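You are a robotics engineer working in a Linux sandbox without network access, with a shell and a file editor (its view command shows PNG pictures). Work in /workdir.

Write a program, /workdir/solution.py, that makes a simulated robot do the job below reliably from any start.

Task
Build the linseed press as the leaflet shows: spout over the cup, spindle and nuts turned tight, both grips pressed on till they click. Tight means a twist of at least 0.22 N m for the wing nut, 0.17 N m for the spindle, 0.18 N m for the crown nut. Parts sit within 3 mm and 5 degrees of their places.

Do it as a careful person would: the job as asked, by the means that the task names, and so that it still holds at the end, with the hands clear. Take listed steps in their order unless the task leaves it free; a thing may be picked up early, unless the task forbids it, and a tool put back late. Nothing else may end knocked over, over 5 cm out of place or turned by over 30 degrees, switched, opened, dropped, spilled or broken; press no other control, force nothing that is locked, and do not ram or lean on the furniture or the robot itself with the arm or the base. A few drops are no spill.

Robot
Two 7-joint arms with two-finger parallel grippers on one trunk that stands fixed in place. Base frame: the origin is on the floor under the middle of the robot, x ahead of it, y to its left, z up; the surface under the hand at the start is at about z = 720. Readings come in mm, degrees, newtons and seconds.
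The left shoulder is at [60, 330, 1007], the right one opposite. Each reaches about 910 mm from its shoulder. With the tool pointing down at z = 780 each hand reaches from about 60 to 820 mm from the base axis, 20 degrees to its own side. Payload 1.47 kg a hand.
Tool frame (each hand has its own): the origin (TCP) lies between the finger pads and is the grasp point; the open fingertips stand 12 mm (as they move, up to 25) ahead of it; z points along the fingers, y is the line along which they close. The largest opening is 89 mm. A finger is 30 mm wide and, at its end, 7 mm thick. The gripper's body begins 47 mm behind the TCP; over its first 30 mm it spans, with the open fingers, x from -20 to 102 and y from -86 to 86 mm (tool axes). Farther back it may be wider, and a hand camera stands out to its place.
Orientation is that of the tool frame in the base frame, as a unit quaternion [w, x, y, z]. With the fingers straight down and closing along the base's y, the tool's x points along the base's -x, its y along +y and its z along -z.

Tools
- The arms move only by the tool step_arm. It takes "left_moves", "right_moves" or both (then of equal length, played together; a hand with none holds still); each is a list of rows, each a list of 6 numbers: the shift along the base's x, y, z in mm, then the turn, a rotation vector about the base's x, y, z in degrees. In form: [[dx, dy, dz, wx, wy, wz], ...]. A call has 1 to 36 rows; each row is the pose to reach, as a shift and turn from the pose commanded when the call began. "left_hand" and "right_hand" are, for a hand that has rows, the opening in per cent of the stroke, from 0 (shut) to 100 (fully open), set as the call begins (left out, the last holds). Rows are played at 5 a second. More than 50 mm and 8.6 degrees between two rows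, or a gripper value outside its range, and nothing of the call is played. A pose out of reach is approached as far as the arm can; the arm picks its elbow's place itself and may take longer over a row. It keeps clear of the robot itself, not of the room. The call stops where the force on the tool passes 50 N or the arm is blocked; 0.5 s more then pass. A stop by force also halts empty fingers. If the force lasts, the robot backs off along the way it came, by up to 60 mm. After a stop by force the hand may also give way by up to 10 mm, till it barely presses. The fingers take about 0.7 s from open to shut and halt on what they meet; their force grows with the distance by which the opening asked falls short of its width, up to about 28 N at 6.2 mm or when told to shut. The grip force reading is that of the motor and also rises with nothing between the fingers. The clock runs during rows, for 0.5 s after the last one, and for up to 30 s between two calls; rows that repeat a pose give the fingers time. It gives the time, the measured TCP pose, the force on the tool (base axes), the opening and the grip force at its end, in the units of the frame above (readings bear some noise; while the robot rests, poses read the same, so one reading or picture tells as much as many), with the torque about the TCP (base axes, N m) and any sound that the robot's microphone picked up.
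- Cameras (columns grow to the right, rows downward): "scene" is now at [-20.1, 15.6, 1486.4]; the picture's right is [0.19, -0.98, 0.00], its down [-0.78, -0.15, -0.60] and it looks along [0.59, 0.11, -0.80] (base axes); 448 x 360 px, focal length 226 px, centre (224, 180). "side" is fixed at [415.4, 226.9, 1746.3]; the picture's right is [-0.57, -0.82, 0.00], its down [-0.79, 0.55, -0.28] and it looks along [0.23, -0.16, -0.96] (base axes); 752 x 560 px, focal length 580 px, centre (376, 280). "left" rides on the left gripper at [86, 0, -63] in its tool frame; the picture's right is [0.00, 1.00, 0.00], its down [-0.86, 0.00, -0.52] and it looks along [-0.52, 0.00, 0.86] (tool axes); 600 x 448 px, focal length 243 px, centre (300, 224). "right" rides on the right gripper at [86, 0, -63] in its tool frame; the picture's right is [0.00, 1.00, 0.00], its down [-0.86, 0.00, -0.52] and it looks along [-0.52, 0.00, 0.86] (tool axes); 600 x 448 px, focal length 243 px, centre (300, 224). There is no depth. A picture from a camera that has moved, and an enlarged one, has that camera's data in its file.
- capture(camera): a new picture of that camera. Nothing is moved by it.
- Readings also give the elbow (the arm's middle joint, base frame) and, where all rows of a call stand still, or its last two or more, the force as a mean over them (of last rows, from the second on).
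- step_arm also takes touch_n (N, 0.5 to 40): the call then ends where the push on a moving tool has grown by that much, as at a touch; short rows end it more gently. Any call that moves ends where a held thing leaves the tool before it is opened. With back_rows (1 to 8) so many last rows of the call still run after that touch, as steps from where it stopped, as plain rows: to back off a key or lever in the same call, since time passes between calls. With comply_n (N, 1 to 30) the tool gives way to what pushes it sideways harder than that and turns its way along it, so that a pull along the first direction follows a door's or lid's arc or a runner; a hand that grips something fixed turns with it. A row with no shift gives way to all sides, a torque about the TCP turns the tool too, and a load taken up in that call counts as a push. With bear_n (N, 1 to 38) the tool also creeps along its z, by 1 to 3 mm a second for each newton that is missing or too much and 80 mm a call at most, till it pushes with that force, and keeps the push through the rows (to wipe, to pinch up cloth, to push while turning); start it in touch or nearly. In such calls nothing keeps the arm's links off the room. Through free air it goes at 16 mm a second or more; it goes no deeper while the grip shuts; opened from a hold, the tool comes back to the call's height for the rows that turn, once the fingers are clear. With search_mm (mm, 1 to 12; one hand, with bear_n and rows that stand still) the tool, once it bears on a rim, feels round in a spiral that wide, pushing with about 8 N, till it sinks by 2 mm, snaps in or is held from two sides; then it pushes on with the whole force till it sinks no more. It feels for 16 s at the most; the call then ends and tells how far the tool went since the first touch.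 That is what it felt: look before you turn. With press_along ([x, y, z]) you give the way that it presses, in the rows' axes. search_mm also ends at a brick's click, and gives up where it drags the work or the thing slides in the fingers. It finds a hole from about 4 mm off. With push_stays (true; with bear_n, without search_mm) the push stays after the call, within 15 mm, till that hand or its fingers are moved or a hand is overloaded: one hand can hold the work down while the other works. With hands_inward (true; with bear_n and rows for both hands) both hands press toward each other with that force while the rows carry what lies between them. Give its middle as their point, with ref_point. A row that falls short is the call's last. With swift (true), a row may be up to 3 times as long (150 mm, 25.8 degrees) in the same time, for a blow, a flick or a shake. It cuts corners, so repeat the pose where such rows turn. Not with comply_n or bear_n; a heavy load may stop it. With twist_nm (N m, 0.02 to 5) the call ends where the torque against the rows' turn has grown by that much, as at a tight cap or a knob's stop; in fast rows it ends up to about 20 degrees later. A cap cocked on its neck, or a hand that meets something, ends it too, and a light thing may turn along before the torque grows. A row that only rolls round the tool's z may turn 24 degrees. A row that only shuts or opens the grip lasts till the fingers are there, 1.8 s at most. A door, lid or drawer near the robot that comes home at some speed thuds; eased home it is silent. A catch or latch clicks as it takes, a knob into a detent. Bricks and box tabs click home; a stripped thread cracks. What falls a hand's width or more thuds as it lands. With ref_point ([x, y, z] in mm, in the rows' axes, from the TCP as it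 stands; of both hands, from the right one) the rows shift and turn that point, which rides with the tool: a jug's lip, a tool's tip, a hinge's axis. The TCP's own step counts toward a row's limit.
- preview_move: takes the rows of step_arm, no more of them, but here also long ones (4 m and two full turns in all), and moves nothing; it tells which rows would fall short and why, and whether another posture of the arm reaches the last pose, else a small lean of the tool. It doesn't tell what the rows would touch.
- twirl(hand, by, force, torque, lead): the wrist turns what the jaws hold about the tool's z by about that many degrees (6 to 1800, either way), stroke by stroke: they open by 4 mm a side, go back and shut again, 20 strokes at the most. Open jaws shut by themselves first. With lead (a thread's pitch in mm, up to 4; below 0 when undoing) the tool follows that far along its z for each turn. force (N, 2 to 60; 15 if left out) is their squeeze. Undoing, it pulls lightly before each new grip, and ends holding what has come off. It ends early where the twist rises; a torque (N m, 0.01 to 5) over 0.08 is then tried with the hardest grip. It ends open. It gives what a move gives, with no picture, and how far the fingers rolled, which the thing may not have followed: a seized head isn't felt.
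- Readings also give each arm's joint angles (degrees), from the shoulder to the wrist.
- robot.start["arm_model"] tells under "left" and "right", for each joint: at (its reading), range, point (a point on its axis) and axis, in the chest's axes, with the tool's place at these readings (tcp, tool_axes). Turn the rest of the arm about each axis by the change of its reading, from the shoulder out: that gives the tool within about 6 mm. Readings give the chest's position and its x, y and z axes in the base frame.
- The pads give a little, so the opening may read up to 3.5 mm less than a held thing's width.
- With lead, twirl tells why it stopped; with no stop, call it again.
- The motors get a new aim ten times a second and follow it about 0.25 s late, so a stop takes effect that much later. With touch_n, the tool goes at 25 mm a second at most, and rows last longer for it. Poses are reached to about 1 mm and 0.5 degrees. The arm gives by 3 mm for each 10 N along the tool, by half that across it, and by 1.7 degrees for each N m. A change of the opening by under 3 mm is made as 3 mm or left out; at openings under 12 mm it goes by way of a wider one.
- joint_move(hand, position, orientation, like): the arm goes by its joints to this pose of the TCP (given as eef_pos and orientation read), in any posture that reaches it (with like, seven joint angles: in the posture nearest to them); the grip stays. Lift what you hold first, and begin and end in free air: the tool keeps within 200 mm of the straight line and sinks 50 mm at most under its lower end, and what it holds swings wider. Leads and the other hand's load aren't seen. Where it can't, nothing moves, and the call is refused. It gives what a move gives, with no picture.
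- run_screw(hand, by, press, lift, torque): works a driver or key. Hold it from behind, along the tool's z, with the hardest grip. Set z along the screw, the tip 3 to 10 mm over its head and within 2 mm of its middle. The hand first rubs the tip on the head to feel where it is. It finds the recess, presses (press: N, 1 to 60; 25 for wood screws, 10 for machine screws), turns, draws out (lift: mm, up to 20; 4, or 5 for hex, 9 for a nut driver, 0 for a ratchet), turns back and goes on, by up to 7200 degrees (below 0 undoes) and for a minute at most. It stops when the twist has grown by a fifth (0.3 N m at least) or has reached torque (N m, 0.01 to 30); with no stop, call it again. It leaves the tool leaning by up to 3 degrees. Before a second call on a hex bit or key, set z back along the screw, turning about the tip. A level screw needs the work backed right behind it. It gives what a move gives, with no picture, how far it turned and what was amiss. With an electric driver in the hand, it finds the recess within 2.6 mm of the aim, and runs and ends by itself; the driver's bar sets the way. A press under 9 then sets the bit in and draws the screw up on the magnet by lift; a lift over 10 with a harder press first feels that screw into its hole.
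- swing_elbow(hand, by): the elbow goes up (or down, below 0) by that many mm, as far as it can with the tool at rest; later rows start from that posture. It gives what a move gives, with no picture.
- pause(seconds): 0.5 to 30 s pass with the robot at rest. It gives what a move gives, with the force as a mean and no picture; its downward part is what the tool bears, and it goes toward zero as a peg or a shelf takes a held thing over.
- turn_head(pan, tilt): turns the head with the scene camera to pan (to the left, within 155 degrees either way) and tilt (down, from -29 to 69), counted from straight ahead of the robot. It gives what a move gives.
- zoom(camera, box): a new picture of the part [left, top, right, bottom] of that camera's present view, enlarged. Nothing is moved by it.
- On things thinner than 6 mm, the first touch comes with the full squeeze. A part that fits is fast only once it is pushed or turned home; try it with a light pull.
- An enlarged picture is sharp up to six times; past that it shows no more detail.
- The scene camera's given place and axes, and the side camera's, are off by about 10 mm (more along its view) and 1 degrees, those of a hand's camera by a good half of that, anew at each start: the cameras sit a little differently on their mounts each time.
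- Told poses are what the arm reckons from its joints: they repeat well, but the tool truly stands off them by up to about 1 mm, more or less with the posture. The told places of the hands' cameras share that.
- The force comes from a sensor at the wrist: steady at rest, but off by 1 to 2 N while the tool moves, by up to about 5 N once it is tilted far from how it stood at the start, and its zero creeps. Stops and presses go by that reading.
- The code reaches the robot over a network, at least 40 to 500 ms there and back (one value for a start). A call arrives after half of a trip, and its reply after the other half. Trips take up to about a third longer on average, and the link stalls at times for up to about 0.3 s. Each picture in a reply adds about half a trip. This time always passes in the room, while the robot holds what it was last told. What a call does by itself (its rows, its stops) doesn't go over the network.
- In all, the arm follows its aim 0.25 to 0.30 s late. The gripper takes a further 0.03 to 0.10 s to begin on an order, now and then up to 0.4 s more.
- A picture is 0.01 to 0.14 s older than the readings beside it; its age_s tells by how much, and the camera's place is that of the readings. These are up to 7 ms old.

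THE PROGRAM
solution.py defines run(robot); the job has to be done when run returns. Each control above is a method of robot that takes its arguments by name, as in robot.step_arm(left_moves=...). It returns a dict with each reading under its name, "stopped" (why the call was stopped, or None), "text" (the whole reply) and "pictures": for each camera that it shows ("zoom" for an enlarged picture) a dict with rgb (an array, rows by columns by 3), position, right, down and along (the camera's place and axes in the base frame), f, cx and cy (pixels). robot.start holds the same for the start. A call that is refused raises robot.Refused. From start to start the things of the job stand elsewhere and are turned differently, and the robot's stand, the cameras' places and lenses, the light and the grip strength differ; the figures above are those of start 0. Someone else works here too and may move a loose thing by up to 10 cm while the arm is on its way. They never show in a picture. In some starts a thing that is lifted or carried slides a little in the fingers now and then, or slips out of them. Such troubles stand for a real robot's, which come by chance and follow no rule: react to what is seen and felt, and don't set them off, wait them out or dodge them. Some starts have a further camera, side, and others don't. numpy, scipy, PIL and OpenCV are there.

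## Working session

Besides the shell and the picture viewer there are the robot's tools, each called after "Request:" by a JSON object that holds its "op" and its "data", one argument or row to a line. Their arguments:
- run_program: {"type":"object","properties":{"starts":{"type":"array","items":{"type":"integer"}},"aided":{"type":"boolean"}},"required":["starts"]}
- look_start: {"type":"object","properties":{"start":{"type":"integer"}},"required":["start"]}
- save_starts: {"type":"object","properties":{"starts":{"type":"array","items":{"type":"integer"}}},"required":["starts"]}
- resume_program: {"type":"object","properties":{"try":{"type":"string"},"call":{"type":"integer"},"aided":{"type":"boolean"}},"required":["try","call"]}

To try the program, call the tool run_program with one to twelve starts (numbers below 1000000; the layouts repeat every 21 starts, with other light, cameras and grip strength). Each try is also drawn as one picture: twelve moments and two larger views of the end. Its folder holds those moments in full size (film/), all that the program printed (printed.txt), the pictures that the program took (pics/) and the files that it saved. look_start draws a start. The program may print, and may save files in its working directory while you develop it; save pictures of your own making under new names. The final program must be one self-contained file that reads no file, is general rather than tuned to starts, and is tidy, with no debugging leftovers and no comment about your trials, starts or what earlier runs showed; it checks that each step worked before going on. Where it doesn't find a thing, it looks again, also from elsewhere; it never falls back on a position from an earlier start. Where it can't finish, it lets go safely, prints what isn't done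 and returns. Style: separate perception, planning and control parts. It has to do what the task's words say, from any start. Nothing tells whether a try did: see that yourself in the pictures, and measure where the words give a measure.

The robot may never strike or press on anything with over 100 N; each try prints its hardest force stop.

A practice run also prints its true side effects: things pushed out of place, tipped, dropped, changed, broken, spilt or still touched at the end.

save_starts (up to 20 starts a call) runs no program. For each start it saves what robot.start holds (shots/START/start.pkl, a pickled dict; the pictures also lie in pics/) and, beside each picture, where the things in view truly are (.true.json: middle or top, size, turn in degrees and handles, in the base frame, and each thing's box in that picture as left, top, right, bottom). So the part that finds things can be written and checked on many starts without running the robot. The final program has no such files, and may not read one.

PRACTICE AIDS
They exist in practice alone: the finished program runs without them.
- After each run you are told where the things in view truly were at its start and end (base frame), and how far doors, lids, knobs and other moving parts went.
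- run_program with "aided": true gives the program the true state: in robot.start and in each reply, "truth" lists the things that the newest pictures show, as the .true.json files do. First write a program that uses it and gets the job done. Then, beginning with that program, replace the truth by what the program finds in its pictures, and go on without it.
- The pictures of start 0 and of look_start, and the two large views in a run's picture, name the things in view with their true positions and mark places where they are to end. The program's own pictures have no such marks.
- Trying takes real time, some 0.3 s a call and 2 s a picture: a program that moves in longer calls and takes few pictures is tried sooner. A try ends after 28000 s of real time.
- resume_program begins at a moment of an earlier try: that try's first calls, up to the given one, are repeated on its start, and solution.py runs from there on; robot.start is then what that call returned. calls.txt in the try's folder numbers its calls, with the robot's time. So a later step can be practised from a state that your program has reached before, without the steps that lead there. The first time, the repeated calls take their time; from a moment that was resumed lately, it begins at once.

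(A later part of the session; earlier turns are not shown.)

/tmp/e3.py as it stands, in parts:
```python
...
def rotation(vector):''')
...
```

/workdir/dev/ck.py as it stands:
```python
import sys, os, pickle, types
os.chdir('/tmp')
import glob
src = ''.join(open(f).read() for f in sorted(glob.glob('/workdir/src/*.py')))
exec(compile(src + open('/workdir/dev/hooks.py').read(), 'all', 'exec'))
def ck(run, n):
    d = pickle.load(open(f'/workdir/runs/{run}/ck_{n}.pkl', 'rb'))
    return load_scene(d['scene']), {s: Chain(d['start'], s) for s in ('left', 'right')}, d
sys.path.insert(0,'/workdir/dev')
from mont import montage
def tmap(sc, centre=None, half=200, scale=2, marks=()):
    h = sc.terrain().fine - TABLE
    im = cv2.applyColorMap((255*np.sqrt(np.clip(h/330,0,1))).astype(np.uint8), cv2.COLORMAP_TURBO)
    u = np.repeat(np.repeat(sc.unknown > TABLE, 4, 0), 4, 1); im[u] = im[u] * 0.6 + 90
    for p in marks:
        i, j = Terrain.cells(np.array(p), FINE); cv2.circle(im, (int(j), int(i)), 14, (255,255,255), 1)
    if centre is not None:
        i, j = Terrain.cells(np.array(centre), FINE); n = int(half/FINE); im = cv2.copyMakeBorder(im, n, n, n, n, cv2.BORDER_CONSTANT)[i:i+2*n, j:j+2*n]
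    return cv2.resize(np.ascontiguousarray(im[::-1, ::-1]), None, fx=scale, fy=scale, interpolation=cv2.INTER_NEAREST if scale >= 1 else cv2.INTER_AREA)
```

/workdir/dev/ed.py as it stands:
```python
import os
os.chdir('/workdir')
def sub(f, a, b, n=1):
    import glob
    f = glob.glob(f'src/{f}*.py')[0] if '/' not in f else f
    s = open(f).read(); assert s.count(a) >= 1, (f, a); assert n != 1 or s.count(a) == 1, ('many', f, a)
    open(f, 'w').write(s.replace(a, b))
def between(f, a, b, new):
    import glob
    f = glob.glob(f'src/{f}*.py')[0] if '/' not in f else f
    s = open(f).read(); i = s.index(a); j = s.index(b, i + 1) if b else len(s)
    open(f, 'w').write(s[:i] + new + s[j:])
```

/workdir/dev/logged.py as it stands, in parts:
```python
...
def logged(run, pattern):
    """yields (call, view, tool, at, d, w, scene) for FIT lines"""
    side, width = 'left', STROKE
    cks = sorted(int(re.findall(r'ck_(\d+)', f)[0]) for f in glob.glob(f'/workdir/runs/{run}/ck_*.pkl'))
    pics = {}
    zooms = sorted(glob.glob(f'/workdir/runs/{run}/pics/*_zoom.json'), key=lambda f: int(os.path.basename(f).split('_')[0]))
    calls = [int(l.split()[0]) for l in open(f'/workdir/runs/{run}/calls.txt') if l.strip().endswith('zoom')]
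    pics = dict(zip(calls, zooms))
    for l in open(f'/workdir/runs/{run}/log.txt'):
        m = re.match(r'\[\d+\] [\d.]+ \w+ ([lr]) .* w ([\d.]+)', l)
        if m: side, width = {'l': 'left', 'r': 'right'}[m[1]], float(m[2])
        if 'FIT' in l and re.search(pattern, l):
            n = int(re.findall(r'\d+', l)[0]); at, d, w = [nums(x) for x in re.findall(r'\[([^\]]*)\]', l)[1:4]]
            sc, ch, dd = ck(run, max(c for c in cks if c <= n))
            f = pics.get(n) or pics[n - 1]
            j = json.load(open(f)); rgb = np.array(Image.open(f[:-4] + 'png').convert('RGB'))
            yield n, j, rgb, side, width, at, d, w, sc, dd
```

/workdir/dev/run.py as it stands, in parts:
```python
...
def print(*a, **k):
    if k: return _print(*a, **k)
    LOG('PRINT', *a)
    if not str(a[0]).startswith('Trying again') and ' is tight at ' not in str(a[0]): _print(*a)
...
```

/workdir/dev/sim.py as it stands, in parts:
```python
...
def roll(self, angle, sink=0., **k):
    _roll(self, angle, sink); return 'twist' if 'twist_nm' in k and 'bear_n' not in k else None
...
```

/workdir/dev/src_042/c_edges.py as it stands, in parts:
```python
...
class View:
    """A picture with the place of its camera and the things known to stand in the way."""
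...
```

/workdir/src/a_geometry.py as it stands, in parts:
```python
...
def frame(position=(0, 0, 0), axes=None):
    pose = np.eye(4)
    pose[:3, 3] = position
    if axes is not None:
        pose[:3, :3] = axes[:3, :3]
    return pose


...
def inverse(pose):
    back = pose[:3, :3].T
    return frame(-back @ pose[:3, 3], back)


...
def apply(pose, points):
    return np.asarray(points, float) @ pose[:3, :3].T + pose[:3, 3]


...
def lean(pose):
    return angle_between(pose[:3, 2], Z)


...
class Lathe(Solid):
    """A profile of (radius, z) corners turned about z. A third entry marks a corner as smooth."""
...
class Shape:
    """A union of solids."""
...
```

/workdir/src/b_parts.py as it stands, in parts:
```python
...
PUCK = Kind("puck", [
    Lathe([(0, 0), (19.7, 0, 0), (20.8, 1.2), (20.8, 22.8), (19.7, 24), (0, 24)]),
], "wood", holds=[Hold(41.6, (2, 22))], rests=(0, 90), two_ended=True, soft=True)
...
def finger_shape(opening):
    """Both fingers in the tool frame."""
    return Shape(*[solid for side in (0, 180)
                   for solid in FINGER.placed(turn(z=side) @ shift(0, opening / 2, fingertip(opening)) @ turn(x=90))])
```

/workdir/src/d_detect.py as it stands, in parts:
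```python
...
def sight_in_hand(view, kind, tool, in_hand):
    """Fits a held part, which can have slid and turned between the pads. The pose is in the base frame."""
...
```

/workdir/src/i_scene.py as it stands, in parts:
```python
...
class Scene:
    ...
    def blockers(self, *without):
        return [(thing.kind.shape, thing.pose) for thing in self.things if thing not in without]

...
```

```bash
cd /workdir; cat > /tmp/e6.py <<'E'
exec(open('/workdir/dev/ed.py').read())
sub('dev/logged.py', "            yield n, j, rgb, side, width, at, d, w, sc, dd\n", '''            cam = lambda p: frame(p['position'], Rotation.from_matrix(np.column_stack([p['right'], p['down'], p['along']])).as_matrix())
            st = dd['start']; t0 = frame(st[side + '_eef_pos'], Rotation.from_quat(np.roll(st[side + '_orientation'], -1)).as_matrix())
            tool = cam(j) @ inverse(inverse(t0) @ cam(st['pictures'][side]))
            view = View(dict(j, rgb=rgb), tool @ dd['mounts'][side], [(finger_shape(width), tool)] + sc.blockers())
            yield n, view, tool, at, d, w, sc
''')
E
python3 /tmp/e6.py; cat > /tmp/t3.py <<'E'
exec(open('/workdir/dev/logged.py').read())
import types
shapes={'now':PUCK.shape,
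 'outer':Shape(Lathe([(0, 0), (19.7, 0, 0), (20.8, 1.2), (20.8, 22.8), (19.7, 24, 0), (0, 24)])),
 'plain':Shape(Lathe([(0, 0), (20.8, 0), (20.8, 24), (0, 24)])),
 'c.6':Shape(Lathe([(0, 0), (20.2, 0, 0), (20.8, .6), (20.8, 23.4), (20.2, 24, 0), (0, 24)]))}
res=collections.defaultdict(list)
for run in sorted(os.path.basename(r) for r in glob.glob('/workdir/runs/04[06]_*')):
  for n,view,tool,at,d,w,sc in logged(run,'look_in_hand puck'):
    view.blockers=[b for b in view.blockers if b[0] is not PUCK.shape]
    mid=at+rotation(w)@(0,0,12)-d; p0=frame(mid-12*Z); out=[]
    for name,sh in shapes.items():
        k=types.SimpleNamespace(shape=sh,period=0)
        f=sight_in_hand(view,k,tool,inverse(tool)@p0); dd=(inverse(tool)[:3,:3]@(apply(f.pose,12*Z)-mid))
        out.append(f'{name} {f.score:.2f} x{dd[0]:+.1f} z{dd[2]:+.1f} t{lean(f.pose):.1f}'); res[name].append((f.score,dd[0],dd[2],lean(f.pose)))
    print(run[4:],' | '.join(out)); break
for k,v in res.items(): print(k,np.mean(v,0),np.std(v,0))
E
python3 /tmp/t3.py 2>&1 | tail -30
```

```text
start53 now 0.73 x-4.5 z+0.2 t0.1 | outer 0.71 x-4.8 z+0.6 t4.0 | plain 0.64 x-5.4 z+1.8 t1.2 | c.6 0.71 x-5.4 z+1.2 t1.1
start54 now 0.66 x+1.4 z+0.8 t6.4 | outer 0.76 x+1.5 z+0.2 t1.3 | plain 0.61 x+0.1 z+1.7 t2.3 | c.6 0.80 x+0.7 z+1.3 t2.0
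start57 now 0.66 x+0.7 z+0.7 t0.8 | outer 0.77 x+0.9 z+0.6 t0.7 | plain 0.73 x-0.2 z+2.2 t1.4 | c.6 0.86 x+0.1 z+1.5 t1.2
start58 now 0.44 x+1.0 z-0.9 t3.4 | outer 0.51 x+0.9 z-1.4 t2.4 | plain 0.49 x+0.4 z+0.3 t2.4 | c.6 0.52 x+0.6 z-0.3 t2.5
start59 now 0.56 x-2.4 z+0.2 t6.8 | outer 0.81 x-2.1 z-0.3 t0.6 | plain 0.62 x-2.8 z+0.9 t1.9 | c.6 0.76 x-3.0 z+0.4 t2.0
start60 now 0.68 x-1.2 z-0.1 t1.0 | outer 0.84 x-1.2 z-0.1 t0.9 | plain 0.61 x-2.2 z+1.6 t2.2 | c.6 0.74 x-1.9 z+0.8 t1.9
start61 now 0.66 x-2.4 z+0.2 t4.2 | outer 0.86 x-2.8 z+0.1 t0.5 | plain 0.71 x-3.1 z+1.4 t0.6 | c.6 0.90 x-3.4 z+1.0 t1.0
start63 now 0.63 x-0.9 z+0.6 t1.3 | outer 0.79 x-0.7 z+0.7 t0.3 | plain 0.81 x-1.2 z+1.4 t1.1 | c.6 0.79 x-1.0 z+1.0 t0.6
start65 now 0.64 x-0.2 z-0.2 t4.2 | outer 0.79 x-1.2 z+0.6 t0.3 | plain 0.80 x-2.0 z+1.6 t1.4 | c.6 0.80 x-1.6 z+1.0 t0.9
start69 now 0.39 x+2.9 z-2.8 t2.3 | outer 0.49 x+2.4 z-2.5 t1.9 | plain 0.46 x+1.5 z-0.7 t2.6 | c.6 0.47 x+2.0 z-1.6 t2.6
start70 now 0.65 x-1.6 z+0.4 t4.5 | outer 0.72 x-1.7 z+0.6 t4.9 | plain 0.87 x-3.7 z+2.5 t1.9 | c.6 0.75 x-2.5 z+1.6 t5.5
start71 now 0.70 x-0.7 z+0.5 t5.4 | outer 0.72 x-0.9 z+0.4 t0.8 | plain 0.73 x-2.4 z+2.4 t2.7 | c.6 0.82 x-1.6 z+1.2 t2.0
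start210 now 0.60 x-0.5 z+0.1 t1.3 | outer 0.75 x-0.4 z+0.3 t0.2 | plain 0.79 x-0.9 z+0.9 t1.1 | c.6 0.78 x-0.7 z+0.9 t0.5
start211 now 0.56 x-2.2 z+2.9 t5.0 | outer 0.71 x-2.0 z+2.8 t0.2 | plain 0.59 x-2.1 z+3.2 t2.0 | c.6 0.70 x-2.3 z+2.7 t2.0
start213 now 0.67 x-0.6 z+0.3 t4.2 | outer 0.86 x-1.1 z+0.6 t0.9 | plain 0.64 x+1.8 z-0.4 t20.3 | c.6 0.63 x-0.4 z+0.4 t0.1
start214 now 0.68 x-0.9 z+0.2 t1.0 | outer 0.83 x-0.9 z+0.3 t0.8 | plain 0.63 x-3.6 z+3.4 t3.4 | c.6 0.69 x-1.8 z+1.2 t2.3
start215 now 0.62 x+1.7 z-1.3 t1.0 | outer 0.81 x+1.7 z-1.1 t0.5 | plain 0.61 x-0.3 z+0.6 t2.0 | c.6 0.71 x-4.3 z+2.6 t0.2
start219 now 0.71 x-1.0 z+0.7 t1.1 | outer 0.88 x-1.1 z+0.8 t1.0 | plain 0.61 x-3.1 z+3.2 t3.0 | c.6 0.75 x-1.8 z+1.6 t2.1
start220 now 0.66 x-1.5 z+0.7 t0.9 | outer 0.79 x-1.4 z+0.8 t0.7 | plain 0.61 x-2.4 z+2.3 t2.0 | c.6 0.74 x-2.2 z+1.6 t1.9
start223 now 0.70 x-1.3 z-0.5 t0.8 | outer 0.84 x-1.2 z-0.5 t0.8 | plain 0.61 x-1.7 z+0.7 t1.7 | c.6 0.69 x-2.1 z+0.3 t1.9
start224 now 0.61 x-1.1 z+1.3 t0.4 | outer 0.82 x-1.1 z+1.4 t0.9 | plain 0.69 x-1.7 z+2.9 t1.8 | c.6 0.80 x-1.8 z+2.3 t1.8
start226 now 0.62 x+1.3 z-0.3 t1.2 | outer 0.80 x+1.2 z+0.1 t0.6 | plain 0.59 x-0.1 z+0.9 t2.4 | c.6 0.64 x+0.2 z+0.9 t2.0
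start227 now 0.68 x-0.5 z+0.8 t4.4 | outer 0.82 x-0.5 z+0.5 t0.5 | plain 0.70 x-1.1 z+2.0 t1.3 | c.6 0.79 x-1.2 z+1.4 t1.4
start230 now 0.32 x+0.3 z-0.5 t1.8 | outer 0.35 x+1.5 z-2.4 t0.5 | plain 0.40 x-0.0 z-0.6 t1.3 | c.6 0.42 x+2.9 z-3.7 t4.8
now [ 0.62 -0.58  0.17  2.65] [0.1  1.56 1.01 2.02]
outer [ 0.75 -0.63  0.12  1.08] [0.13 1.6  1.1  1.13]
plain [ 0.65 -1.52  1.51  2.67] [0.11 1.68 1.15 3.74]
c.6 [ 0.72 -1.35  0.89  1.85] [0.11 1.83 1.29 1.2 ]
```

```bash
cd /workdir; ls; wc -l src/*.py; cat mk; ls dev | head -80
```

```text
dev
lg
mk
pics
runs
shots
solution.py
src
start0
   306 src/a_geometry.py
   195 src/b_parts.py
   274 src/c_edges.py
   304 src/d_detect.py
   133 src/e_eyes.py
   274 src/f_planning.py
   276 src/g_grasps.py
   153 src/h_arms.py
   144 src/i_scene.py
   116 src/j_steps.py
   376 src/k_hands.py
   233 src/l_fitter.py
   195 src/m_job.py
  2979 total
#!/bin/bash
# usage: mk '{"until":3}'  -> dev build;  mk final -> final build
cd /workdir
if [ "$1" = final ]; then cat src/*.py > solution.py; else echo "${1:-{\}}" > dev/cfg.json; cat src/*.py dev/hooks.py dev/run.py > solution.py; fi
python3 -m py_compile solution.py && rm -rf __pycache__
c4.py
cands.py
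cb.pkl
cfg.json
ck.py
col.py
dv.py
e4.py
e5.py
ed.py
expo.py
f1.py
f3.py
fing.pkl
fing2.pkl
g0.py
hooks.py
ih.py
last.py
logged.py
lv.py
mon.sh
mont.py
peek.py
pics.py
pm.py
pp.py
r1.py
refs.pkl
refs.py
run.py
sim.py
simall
solution_043.py
src_038
src_040
src_042
st.py
surv.py
sv.py
tumble.py
w1.py
w2.py
w3.py
x.py
xl.py
```

```bash
cd /workdir; cat src/a_geometry.py src/b_parts.py
```

```text
"""Builds the linseed press from its kit with two arms and their hand cameras.

Perception fits known shapes to the edges in pictures and keeps a map of the table. Planning picks grasps and
free ways. Control takes the leaflet's steps in order, checks each, and looks and tries again after any trouble.
"""

import collections
import contextlib
import copy
import functools
import itertools
import re

import cv2
import numpy as np
from scipy.spatial.transform import Rotation

# =============================================================================
# Geometry: poses are 4x4 matrices, lengths are mm and angles are degrees
# =============================================================================

X, Y, Z = np.eye(3)


def norm(v):
    return float(np.linalg.norm(v))


def unit(v):
    v = np.asarray(v, float)
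    return v / np.maximum(np.linalg.norm(v, axis=-1, keepdims=True), 1e-12)


def wrap(angle, period=360.0):
    return (angle + period / 2) % period - period / 2


def bearing(v):
    return float(np.degrees(np.arctan2(v[1], v[0])))


def heading(angle):
    return np.array([np.cos(np.radians(angle)), np.sin(np.radians(angle)), 0.0])


def arccos(cosines):
    return np.degrees(np.arccos(np.clip(cosines, -1, 1)))


def angle_between(a, b):
    return float(arccos(unit(a) @ unit(b)))


def rotation(vector):
    """The matrix of a rotation vector."""
    return cv2.Rodrigues(np.radians(np.asarray(vector, float)))[0]


def rotation_vector(matrix):
    return np.degrees(Rotation.from_matrix(matrix[:3, :3]).as_rotvec())


def frame(position=(0, 0, 0), axes=None):
    pose = np.eye(4)
    pose[:3, 3] = position
    if axes is not None:
        pose[:3, :3] = axes[:3, :3]
    return pose


def shift(x=0.0, y=0.0, z=0.0):
    return frame((x, y, z))


def turn(x=0.0, y=0.0, z=0.0):
    return frame(axes=rotation((x, y, z)))


def inverse(pose):
    back = pose[:3, :3].T
    return frame(-back @ pose[:3, 3], back)


def thinned(points, spacing):
    """One point from each cube of that size."""
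    return points[np.unique((points // spacing) @ (1.0, 4096.0, 4096.0 ** 2), return_index=True)[1]]


def apply(pose, points):
    return np.asarray(points, float) @ pose[:3, :3].T + pose[:3, 3]


def moved(pose, by):
    return frame(pose[:3, 3] + by, pose)


def turned_about(pose, pivot, vector):
    """The pose after a turn by a rotation vector about a point, both in the base frame."""
    matrix = rotation(vector)
    return frame(pivot + matrix @ (pose[:3, 3] - pivot), matrix @ pose[:3, :3])


def swing(source, target):
    """The shortest rotation vector that takes one direction to another."""
    return unit(np.cross(source, target)) * angle_between(source, target)


def between(a, b, share):
    """The pose at a share of the straight way from a to b."""
    vector = rotation_vector(b[:3, :3] @ a[:3, :3].T)
    return frame(a[:3, 3] + share * (b[:3, 3] - a[:3, 3]), rotation(vector * share) @ a[:3, :3])


def distance(a, b):
    """How far two poses are apart, as a length and an angle."""
    return norm(a[:3, 3] - b[:3, 3]), norm(rotation_vector(a[:3, :3] @ b[:3, :3].T))


def lean(pose):
    return angle_between(pose[:3, 2], Z)


def yaw(pose):
    return bearing(pose[:3, 0])


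def disc(size):
    return cv2.getStructuringElement(cv2.MORPH_ELLIPSE, (size, size))


class Solid:
    """A convex or hollow piece of a shape, described by a flat outline in its own frame."""

    SKIN = 0.25  # a ray is hidden only where it runs deeper than this through the solid

    def __init__(self, outline, low, high, place, drawn, opaque=True):
        self.outline = np.array(outline, float)
        self.low, self.high = np.array(low, float), np.array(high, float)
        self.place = np.eye(4) if place is None else place
        self.back = inverse(self.place)
        self.drawn, self.opaque = drawn, opaque
        self.cell = max(0.1, np.ptp(self.outline, axis=0).max() / 700)
        self.corner = self.outline.min(0) - 1
        raster = np.zeros(((self.outline.max(0) + 1 - self.corner) / self.cell).astype(int)[::-1], np.uint8)
        cv2.fillPoly(raster, [np.round((self.outline - self.corner) / self.cell).astype(np.int32)], 1)
        self.raster = cv2.distanceTransform(raster, cv2.DIST_L2, 3) * self.cell > self.SKIN + self.cell

    def placed(self, pose):
        other = copy.copy(self)
        other.place = pose @ self.place
        other.back = inverse(other.place)
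        return other

    def rim(self, step):
        """Evenly spread points on the flat outline."""
        return np.vstack([np.linspace(a, b, int(norm(b - a) / step) + 1, endpoint=False)
                          for a, b in zip(self.outline, np.roll(self.outline, -1, 0))])

    def covers(self, a, b):
        rows, columns = self.raster.shape
        i = np.clip(((a - self.corner[0]) / self.cell + 0.5).astype(int), 0, columns - 1)
        j = np.clip(((b - self.corner[1]) / self.cell + 0.5).astype(int), 0, rows - 1)
        return self.raster[j, i]

    def hides(self, points, eye):
        """Which of the points cannot be seen from the eye, both in the shape's frame."""
        start = apply(self.back, points)
        ray = apply(self.back, eye) - start
        ray[np.abs(ray) < 1e-9] = 1e-9
        a, b = (self.low - start) / ray, (self.high - start) / ray
        enter = np.maximum(np.minimum(a, b).max(1), 0)
        leave = np.minimum(np.maximum(a, b).min(1), 1)
        hidden = leave > enter
        if hidden.any():
            steps = enter[hidden, None] + (leave - enter)[hidden, None] * np.linspace(0.01, 0.99, 28) ** 1.4
            hidden[hidden] = self.inside(start[hidden, None] + steps[..., None] * ray[hidden, None]).any(1)
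        return hidden

    @staticmethod
    def line(a, b, step):
        count = max(1, int(norm(b - a) / step))
        share = (np.arange(count)[:, None] + 0.5) / count
        return a + share * (b - a), np.tile(unit(b - a), (count, 1))

    def edges(self, eye, step):
        """Points and tangents on the sharp edges and on the silhouette, in the shape's frame."""
        pieces = self.local_edges(apply(self.back, eye), step) if self.drawn else []
        if not pieces:
            return np.zeros((0, 3)), np.zeros((0, 3))
        points, tangents = (np.vstack(column) for column in zip(*pieces))
        return apply(self.place, points), tangents @ self.place[:3, :3].T


class Lathe(Solid):
    """A profile of (radius, z) corners turned about z. A third entry marks a corner as smooth."""

    def __init__(self, profile, place=None, drawn=True):
        self.sharp = [corner[:2] for corner in profile if len(corner) == 2 and corner[0] > 0]
        outline = np.array([corner[:2] for corner in profile], float)
        self.sides = [(a, b) for a, b in zip(outline[:-1], outline[1:]) if b[1] > a[1] and a[0] + b[0] > 0]
        radius = outline[:, 0].max()
        low, high = (-radius, -radius, outline[:, 1].min()), (radius, radius, outline[:, 1].max())
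        outline = outline.copy()
        outline[outline[:, 0] == 0, 0] = -1
        super().__init__(outline, low, high, place, drawn)

    def inside(self, p):
        return self.covers(np.hypot(p[..., 0], p[..., 1]), p[..., 2])

    def surface(self, step):
        rings = []
        for radius, z in self.rim(step):
            angles = np.linspace(0, 2 * np.pi, int(2 * np.pi * max(radius, 0) / step) + 1, endpoint=False)
            rings.append(np.column_stack([radius * np.cos(angles), radius * np.sin(angles), 0 * angles + z]))
        return apply(self.place, np.vstack(rings))

    def local_edges(self, eye, step):
        pieces = []
        for radius, z in self.sharp:
            angles = np.linspace(0, 2 * np.pi, max(8, int(2 * np.pi * radius / step)), endpoint=False)
            c, s = np.cos(angles), np.sin(angles)
            pieces.append((np.column_stack([radius * c, radius * s, 0 * c + z]), np.column_stack([-s, c, 0 * c])))
        for (r0, z0), (r1, z1) in self.sides:
            cosine = (r0 + (r1 - r0) / (z1 - z0) * (eye[2] - z0)) / max(np.hypot(eye[0], eye[1]), 1e-6)
            if abs(cosine) < 1 and np.hypot(r1 - r0, z1 - z0) > step / 2:
                for sign in (1, -1):
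                    radial = heading(bearing(eye) + sign * arccos(cosine))
                    pieces.append(self.line(r0 * radial + z0 * Z, r1 * radial + z1 * Z, step))
        return pieces


class Prism(Solid):
    """An outline of (x, y) corners drawn out along z."""

    def __init__(self, outline, bottom, top, place=None, drawn=True, opaque=True):
        outline = np.array(outline, float)
        super().__init__(outline, (*outline.min(0), bottom), (*outline.max(0), top), place, drawn, opaque)

    def inside(self, p):
        level = (p[..., 2] > self.low[2] + self.SKIN) & (p[..., 2] < self.high[2] - self.SKIN)
        return level & self.covers(p[..., 0], p[..., 1])

    def surface(self, step):
        cap = np.mgrid[self.low[0]:self.high[0]:step, self.low[1]:self.high[1]:step].reshape(2, -1).T
        cap, rim = cap[self.covers(*cap.T)], self.rim(step)
        levels = np.linspace(self.low[2], self.high[2], int((self.high[2] - self.low[2]) / step) + 2)
        layers = [(rim, z) for z in levels] + [(cap, levels[0]), (cap, levels[-1])]
        return apply(self.place, np.vstack([np.column_stack([flat, np.full(len(flat), z)]) for flat, z in layers]))

    def local_edges(self, eye, step):
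        corners = np.column_stack([self.outline, np.zeros(len(self.outline))])
        bottom, top = self.low[2] * Z, self.high[2] * Z
        pieces = []
        for before, corner, after in zip(np.roll(corners, 1, 0), corners, np.roll(corners, -1, 0)):
            if norm(after - corner) > step / 2:
                pieces += [self.line(corner + level, after + level, step) for level in (bottom, top)]
            facing = [np.cross(side, eye - corner)[2] > 0 for side in (corner - before, after - corner)]
            if facing[0] != facing[1] or angle_between(corner - before, after - corner) > 40:
                pieces.append(self.line(corner + bottom, corner + top, step))
        return pieces


def block(xs, ys, zs, place=None, **looks):
    return Prism([(xs[0], ys[0]), (xs[1], ys[0]), (xs[1], ys[1]), (xs[0], ys[1])], *zs, place, **looks)


def rounded(corners, radius):
    """A convex, anticlockwise outline with its corners rounded."""
    corners = np.array(corners, float)
    outline = []
    for before, corner, after in zip(np.roll(corners, 1, 0), corners, np.roll(corners, -1, 0)):
        first = bearing(corner - before) - 90
        sweep = wrap(bearing(after - corner) - 90 - first)
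        centre = corner - heading(first + sweep / 2)[:2] * radius / np.cos(np.radians(sweep / 2))
        outline += [centre + radius * heading(a)[:2] for a in np.linspace(first, first + sweep, 5)]
    return outline


class Shape:
    """A union of solids."""

    def __init__(self, *solids):
        self.solids = solids
        corners = np.vstack([apply(s.place, list(itertools.product(*zip(s.low, s.high)))) for s in solids])
        self.low, self.high = corners.min(0), corners.max(0)
        self.middle = (self.low + self.high) / 2
        self.radius = norm(self.high - self.low) / 2
        self.corners = np.array(list(itertools.product(*zip(self.low, self.high))))

    def hides(self, points, eye):
        hidden = np.zeros(len(points), bool)
        for solid in self.solids:
            if solid.opaque:
                hidden[~hidden] = solid.hides(points[~hidden], eye)
        return hidden

    def surface(self):
        return np.vstack([solid.surface(1.2) for solid in self.solids]).astype(np.float32)

    def placed(self, pose):
        return [solid.placed(pose) for solid in self.solids]

    def edges(self, eye, step):
        points, tangents = zip(*(solid.edges(eye, step) for solid in self.solids))
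        return np.vstack(points), np.vstack(tangents)


# =============================================================================
# The kit and the hand: shapes in their own frames, z up as the leaflet draws them
# =============================================================================

TABLE = 720.0
ROD_X, ROD_TOP, SEAT_Y = 68.0, 182.0, -79.0
PIN_X, PIN_TOP = 52.0, 28.0
RACK_PEG_X, RACK_TOP = 60.0, 12.0


class Hold:
    """Where the fingers may close on a part: along a span of the z axis of a frame that stands at place in it.

    turns lists the ways that the fingers may close, counted from that frame's y; None allows all.
    With wall, they close on a wall that far from the axis.
    """

    def __init__(self, width, span, place=np.eye(4), turns=None, cost=0.0, wall=0.0):
        self.width, self.span, self.place, self.cost, self.wall = width, span, place, cost, wall
        self.turns = range(0, 360, 15) if turns is None else [a + half for a in turns for half in (0, 180)]


class Kind:
    """A sort of part.

    period: after how many degrees about z it looks the same again, 0 if it is round.
    handles: holds by which it can be drawn over the table, but not lifted.
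    rests: the turns about x that it can lie in; the first `usual` of them are those of a kit laid out.
    staged: those in which it may be set down between two grasps; from these it tips into the next lower rest.
    two_ended: it is the same upside down. soft: it bears only a light grip.
    """

    def __init__(self, name, solids, colour, count=1, period=0, holds=(), handles=(), rests=(0,), usual=1,
                 staged=(0, 25, 90), two_ended=False, soft=False):
        self.name, self.colour, self.count, self.period = name, colour, count, period
        self.shape, self.holds, self.handles = Shape(*solids), holds, handles
        self.rests, self.usual, self.staged, self.two_ended, self.soft = rests, usual, staged, two_ended, soft

    def resting(self, x, y, angle, rest=0, spin=0):
        """The pose on the table with the part's middle over x, y."""
        pose = turn(z=angle) @ turn(x=rest) @ turn(z=spin)
        middle = apply(pose, self.shape.middle)
        return moved(pose, (x - middle[0], y - middle[1], TABLE - self.depth(rest, spin)))

    @functools.cache
    def depth(self, rest, spin):
        return float(apply(turn(x=rest) @ turn(z=spin), self.shape.surface)[:, 2].min())

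    def settled(self, pose):
        """The pose that the part tips into when it is let go on the table like this."""
        rest = max((rest for rest in self.rests if rest < lean(pose) + 8), default=lean(pose))
        if lean(pose) - rest < 8:
            return pose
        pose = turned_about(pose, pose[:3, 3], unit(swing(pose[:3, 2], Z)) * (lean(pose) - rest))
        return moved(pose, (TABLE - apply(pose, self.shape.surface)[:, 2].min()) * Z)

    def headings(self, rest, step):
        """The turns about the vertical that look different in that rest."""
        period = self.period if rest % 180 == 0 else 360
        return np.arange(0, period, step) if period else [0]


def both_ends(make):
    return [make(turn(z=angle)) for angle in (0, 180)]


BASE = Kind("base", [
    Prism(rounded([(-97.8, 57.8), (-97.8, -29.8), (-49.7, -107.8), (49.7, -107.8), (97.8, -29.8), (97.8, 57.8)], 15),
          1.5, 13.7),
    *both_ends(lambda end: Lathe([(0, 12), (3.9, 12, 0), (3.9, 180), (3, ROD_TOP), (0, ROD_TOP)], end @ shift(ROD_X))),
    Lathe([(0, -0.5), (18, -0.5, 0), (18, 46, 0), (48, 46, 0), (48, 51.7), (0, 51.7)]),
    Lathe([(22.2, 14), (25.3, 14, 0), (25.3, 18.4), (23.8, 18.4), (22.2, 17, 0)], shift(y=SEAT_Y)),
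    *[block((42.6, 46.5), (-6, 6), (51, 57.5), turn(z=angle), drawn=False) for angle in (90, 20, 160, -38, -142)],
    *[block(xs, (-48, -43), (51, 57.5), drawn=False) for xs in ((-15, -10.5), (10.5, 15))],
], "green", period=360)

RACK = Kind("rack", [
    block((-85, 85), (-28, 28), (0, 11)),
    Lathe([(6.6, 11, 0), (11.9, 11, 0), (11.9, 40.5), (6.6, 40.5)]),
    *both_ends(lambda end: Lathe([(0, 11), (4, 11), (4, 52), (0, 52)], end @ shift(RACK_PEG_X), drawn=False)),
], "wood", period=180)

CUP = Kind("cup", [
    Lathe([(0, 0), (19, 0), (21, 2), (21, 31.9), (19.4, 33), (17.9, 31.9), (17.9, 3, 0), (0, 3)]),
], "steel", holds=[Hold(42, (3, 31))], rests=(0, 90, 180))

PAN = Kind("pan", [
    Lathe([(0, 0), (42, 0), (42, 17.1), (39, 17.1), (39, 3), (5, 3), (5, 8.7), (3.5, 11.2), (0, 11.2)]),
    *[block(xs, (-65.8, -41), (0, 17.1)) for xs in ((-9.6, -6.9), (6.9, 9.6))],
    block((-9.6, 9.6), (-65.8, -41), (0, 3), drawn=False),
], "steel", period=360, rests=(0, 180),
    holds=[Hold(84, (1, 17), turns=range(45, 136, 15)), Hold(7.4, (5, 17), cost=8, wall=38.3)])

PLATE = Kind("plate", [
    Lathe([(5.5, 0), (21.6, 0), (21.6, 10.4), (20.1, 12), (18.3, 12), (17.3, 11, 0), (16.4, 12), (12.4, 12),
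           (11.4, 11, 0), (10.4, 12), (5.5, 12)]),
], "brass", holds=[Hold(43.2, (0.5, 10.4))], rests=(0, 180, 90))

RING = Kind("ring", [
    Lathe([(22.2, 4.7), (25.6, 4.7, 0), (25.6, 0), (29.2, 0), (29.2, 17.1), (28.5, 17.9), (25.2, 17.9), (25.2, 20.8),
           (24.2, 21.8), (23.2, 21.8), (22.2, 20.8)]),
], "steel", count=3, holds=[Hold(58.4, (0.5, 17))], rests=(0, 180, 90))

PUCK = Kind("puck", [
    Lathe([(0, 0), (19.7, 0, 0), (20.8, 1.2), (20.8, 22.8), (19.7, 24), (0, 24)]),
], "wood", holds=[Hold(41.6, (2, 22))], rests=(0, 90), two_ended=True, soft=True)

PISTON = Kind("piston", [
    Lathe([(0, 0), (20.3, 0, 0), (21.7, 1.5), (21.7, 19), (20.7, 20), (12, 20, 0), (12, 35), (11, 36, 0), (0, 36)]),
], "green", holds=[Hold(24, (21, 35)), Hold(43.4, (2, 19), cost=2)], rests=(0, 90, 180, 122))

PILLAR = Kind("pillar", [
    Lathe([(4.55, 1.5), (6.1, 0), (10, 0), (10, 125), (6.1, 125), (4.55, 123.5)]),
], "steel", count=2, holds=[Hold(20, (95, 124)), Hold(20, (60, 90), cost=2)], rests=(90, 0), usual=0, staged=(0, 90),
    two_ended=True)

CROSSHEAD = Kind("crosshead", [
    *both_ends(lambda end: Lathe([(4.7, 0), (14, 0), (14, 17.6), (4.7, 17.6)], end @ shift(ROD_X))),
    *both_ends(lambda end: Prism([(14, 0), (58, 0), (58, 14.5), (14, 20.5)], -9, 9, end @ turn(x=90))),
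    Lathe([(6.5, 0), (17, 0), (17, 23.6), (8, 23.6), (6.5, 22.2)]),
], "green", period=180, rests=(0, 90, 180), staged=(0, 50, 90),
    holds=[Hold(34, (1, 23), turns=(-15, 0, 15)), *[Hold(18, (1, 16), shift(x), turns=(0,), cost=6) for x in (-36, 36)],
           Hold(23.6, (-16, 16), shift(z=11.8) @ turn(x=90), turns=(0,))],
    handles=[Hold(28, (1, 17), shift(x), turns=range(-45, 46, 15)) for x in (-ROD_X, ROD_X)])

WASHER = Kind("washer", [
    Lathe([(4.55, 1.05), (5.55, 0), (12, 0), (12, 6), (5.55, 6), (4.55, 4.95)]),
], "steel", count=2, holds=[Hold(24, (0, 6))], two_ended=True)

WING_NUT = Kind("wing nut", [
    Lathe([(4.3, 0), (9.1, 0), (9.1, 11.6), (4.3, 11.6)]),
    *both_ends(lambda end: Prism([(8, 0.6), (9.3, 0.6), (19.7, 12.8), (19.1, 19.1), (14.2, 19.8), (7.9, 11.6)],
                                 -1.7, 1.7, end @ turn(x=90))),
], "brass", count=2, period=180, rests=(0, 132, 90, 180), staged=(0, 25, 38, 90, 132),
    holds=[Hold(18.2, (0, 11.5), turns=(0,)), Hold(18.2, (0, 11.5), turns=(-20, 20), cost=5),
           Hold(39.4, (12, 19), turns=(90,), cost=8)])

SPINDLE_BODY = Lathe([(0, 0), (3, 0), (4.8, 3.1, 0), (4.8, 23, 0), (5.85, 23), (5.85, 53, 0), (12.8, 53, 0),
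                      (13.8, 54.1), (13.8, 66.1, 0), (12.8, 67.2), (2.9, 67.2, 0), (2.9, 90.2, 0), (2, 91.5),
                      (0, 91.5)])
SPINDLE = Kind("spindle", [
    SPINDLE_BODY, Lathe([(0, 67), (6, 67, 0), (6, 78.8, 0), (0, 78.8)], drawn=False),
], "steel", holds=[Hold(27.8, (54, 66)), Hold(11.7, (14, 51), cost=5)], rests=(80, 114), staged=(80,))
SPINDLE_WITH_DRIVE = Shape(SPINDLE_BODY, block((-5.9, 5.9), (-3.9, 3.9), (67.2, 78.6)))

BAR = Kind("bar", [
    *both_ends(lambda end: Lathe([(0, 0), (12, 0), (12, 11), (4, 11, 0), (4, 26.3), (3, PIN_TOP), (0, PIN_TOP)],
                                 end @ shift(PIN_X))),
    *both_ends(lambda end: Prism([(12, -8.45), (44, -6.3), (44, 6.3), (12, 8.45)], 0, 11.9, end)),
    block((-13.3, 13.3), (-11.4, 11.4), (0, 11.9)),
    block((-6.45, 6.45), (-4.5, 4.5), (6, 11.9), opaque=False),
], "green", period=180, rests=(0, 90, 118), staged=(0, 20, 50, 90),
    holds=[Hold(22.8, (0.5, 11.5), turns=(0,)), *[Hold(8, (13, 26), shift(x), cost=12) for x in (-PIN_X, PIN_X)],
           Hold(11.9, (-11, 11), shift(z=5.95) @ turn(x=90), turns=(0,))])

CROWN = Kind("crown nut", [
    Lathe([(3.2, 10), (3.2, 0), (13.4, 0), (13.4, 15.3), (11, 18, 0), (6, 20.3, 0), (0, 21)]),
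], "brass", holds=[Hold(26.8, (0.5, 15))], rests=(0, 90, 180))

GRIP = Kind("grip", [
    Lathe([(0, 17), (4.2, 17, 0), (4.2, 1.2), (5.5, 0), (9.5, 0), (11.5, 18), (11.5, 28, 0), (9, 33), (0, 33)]),
], "wood", count=2, holds=[Hold(23, (17, 29))], rests=(90, 83.7, 0, 180), usual=2, staged=(0, 90))

# In the order in which they are sought: what is easily told apart comes first.
KINDS = [BASE, RACK, CROSSHEAD, BAR, PISTON, PLATE, CROWN, WING_NUT, PUCK, GRIP,
         PAN, RING, CUP, WASHER, SPINDLE, PILLAR]

STROKE = 88.8
CAMERA_MOUNT = frame((86, 0, -63), np.array([[0, 1, 0], [-0.85618, 0, -0.51668], [-0.51668, 0, 0.85618]]).T)
PAD_HALF, PAD_SETBACK, PAD_LENGTH = 14.65, 1.55, 37.4
TIP_X, TIP_RADIUS = 11.6, 4.2  # the middles and the radius of a fingertip's round corners


def fingertip(opening):
    """How far the fingertips stand ahead of the TCP."""
    return np.sqrt(55 ** 2 - (opening / 2 - 9) ** 2) - 30.45


FINGER = Shape(
    Prism(rounded([(-PAD_HALF, -38.95), (PAD_HALF, -38.95), (PAD_HALF, -PAD_SETBACK), (-PAD_HALF, -PAD_SETBACK)], 3),
          -2.1, -0.06),
    Prism([(-15.8, -40.1), (15.8, -40.1)] + rounded([(-15.8, -40), (15.8, -40), (15.8, 0), (-15.8, 0)], 4.2)[10:],
          -7.07, -2.1),
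    block((-7.7, 7.7), (-40, -11.55), (-14.04, -7.07)),
    block((-12, 12), (-62, -33), (-28, -7.5), drawn=False),
    block((-8, 8), (-56, -40.6), (-25, -3), drawn=False),
)


def finger_shape(opening):
    """Both fingers in the tool frame."""
    return Shape(*[solid for side in (0, 180)
                   for solid in FINGER.placed(turn(z=side) @ shift(0, opening / 2, fingertip(opening)) @ turn(x=90))])
```

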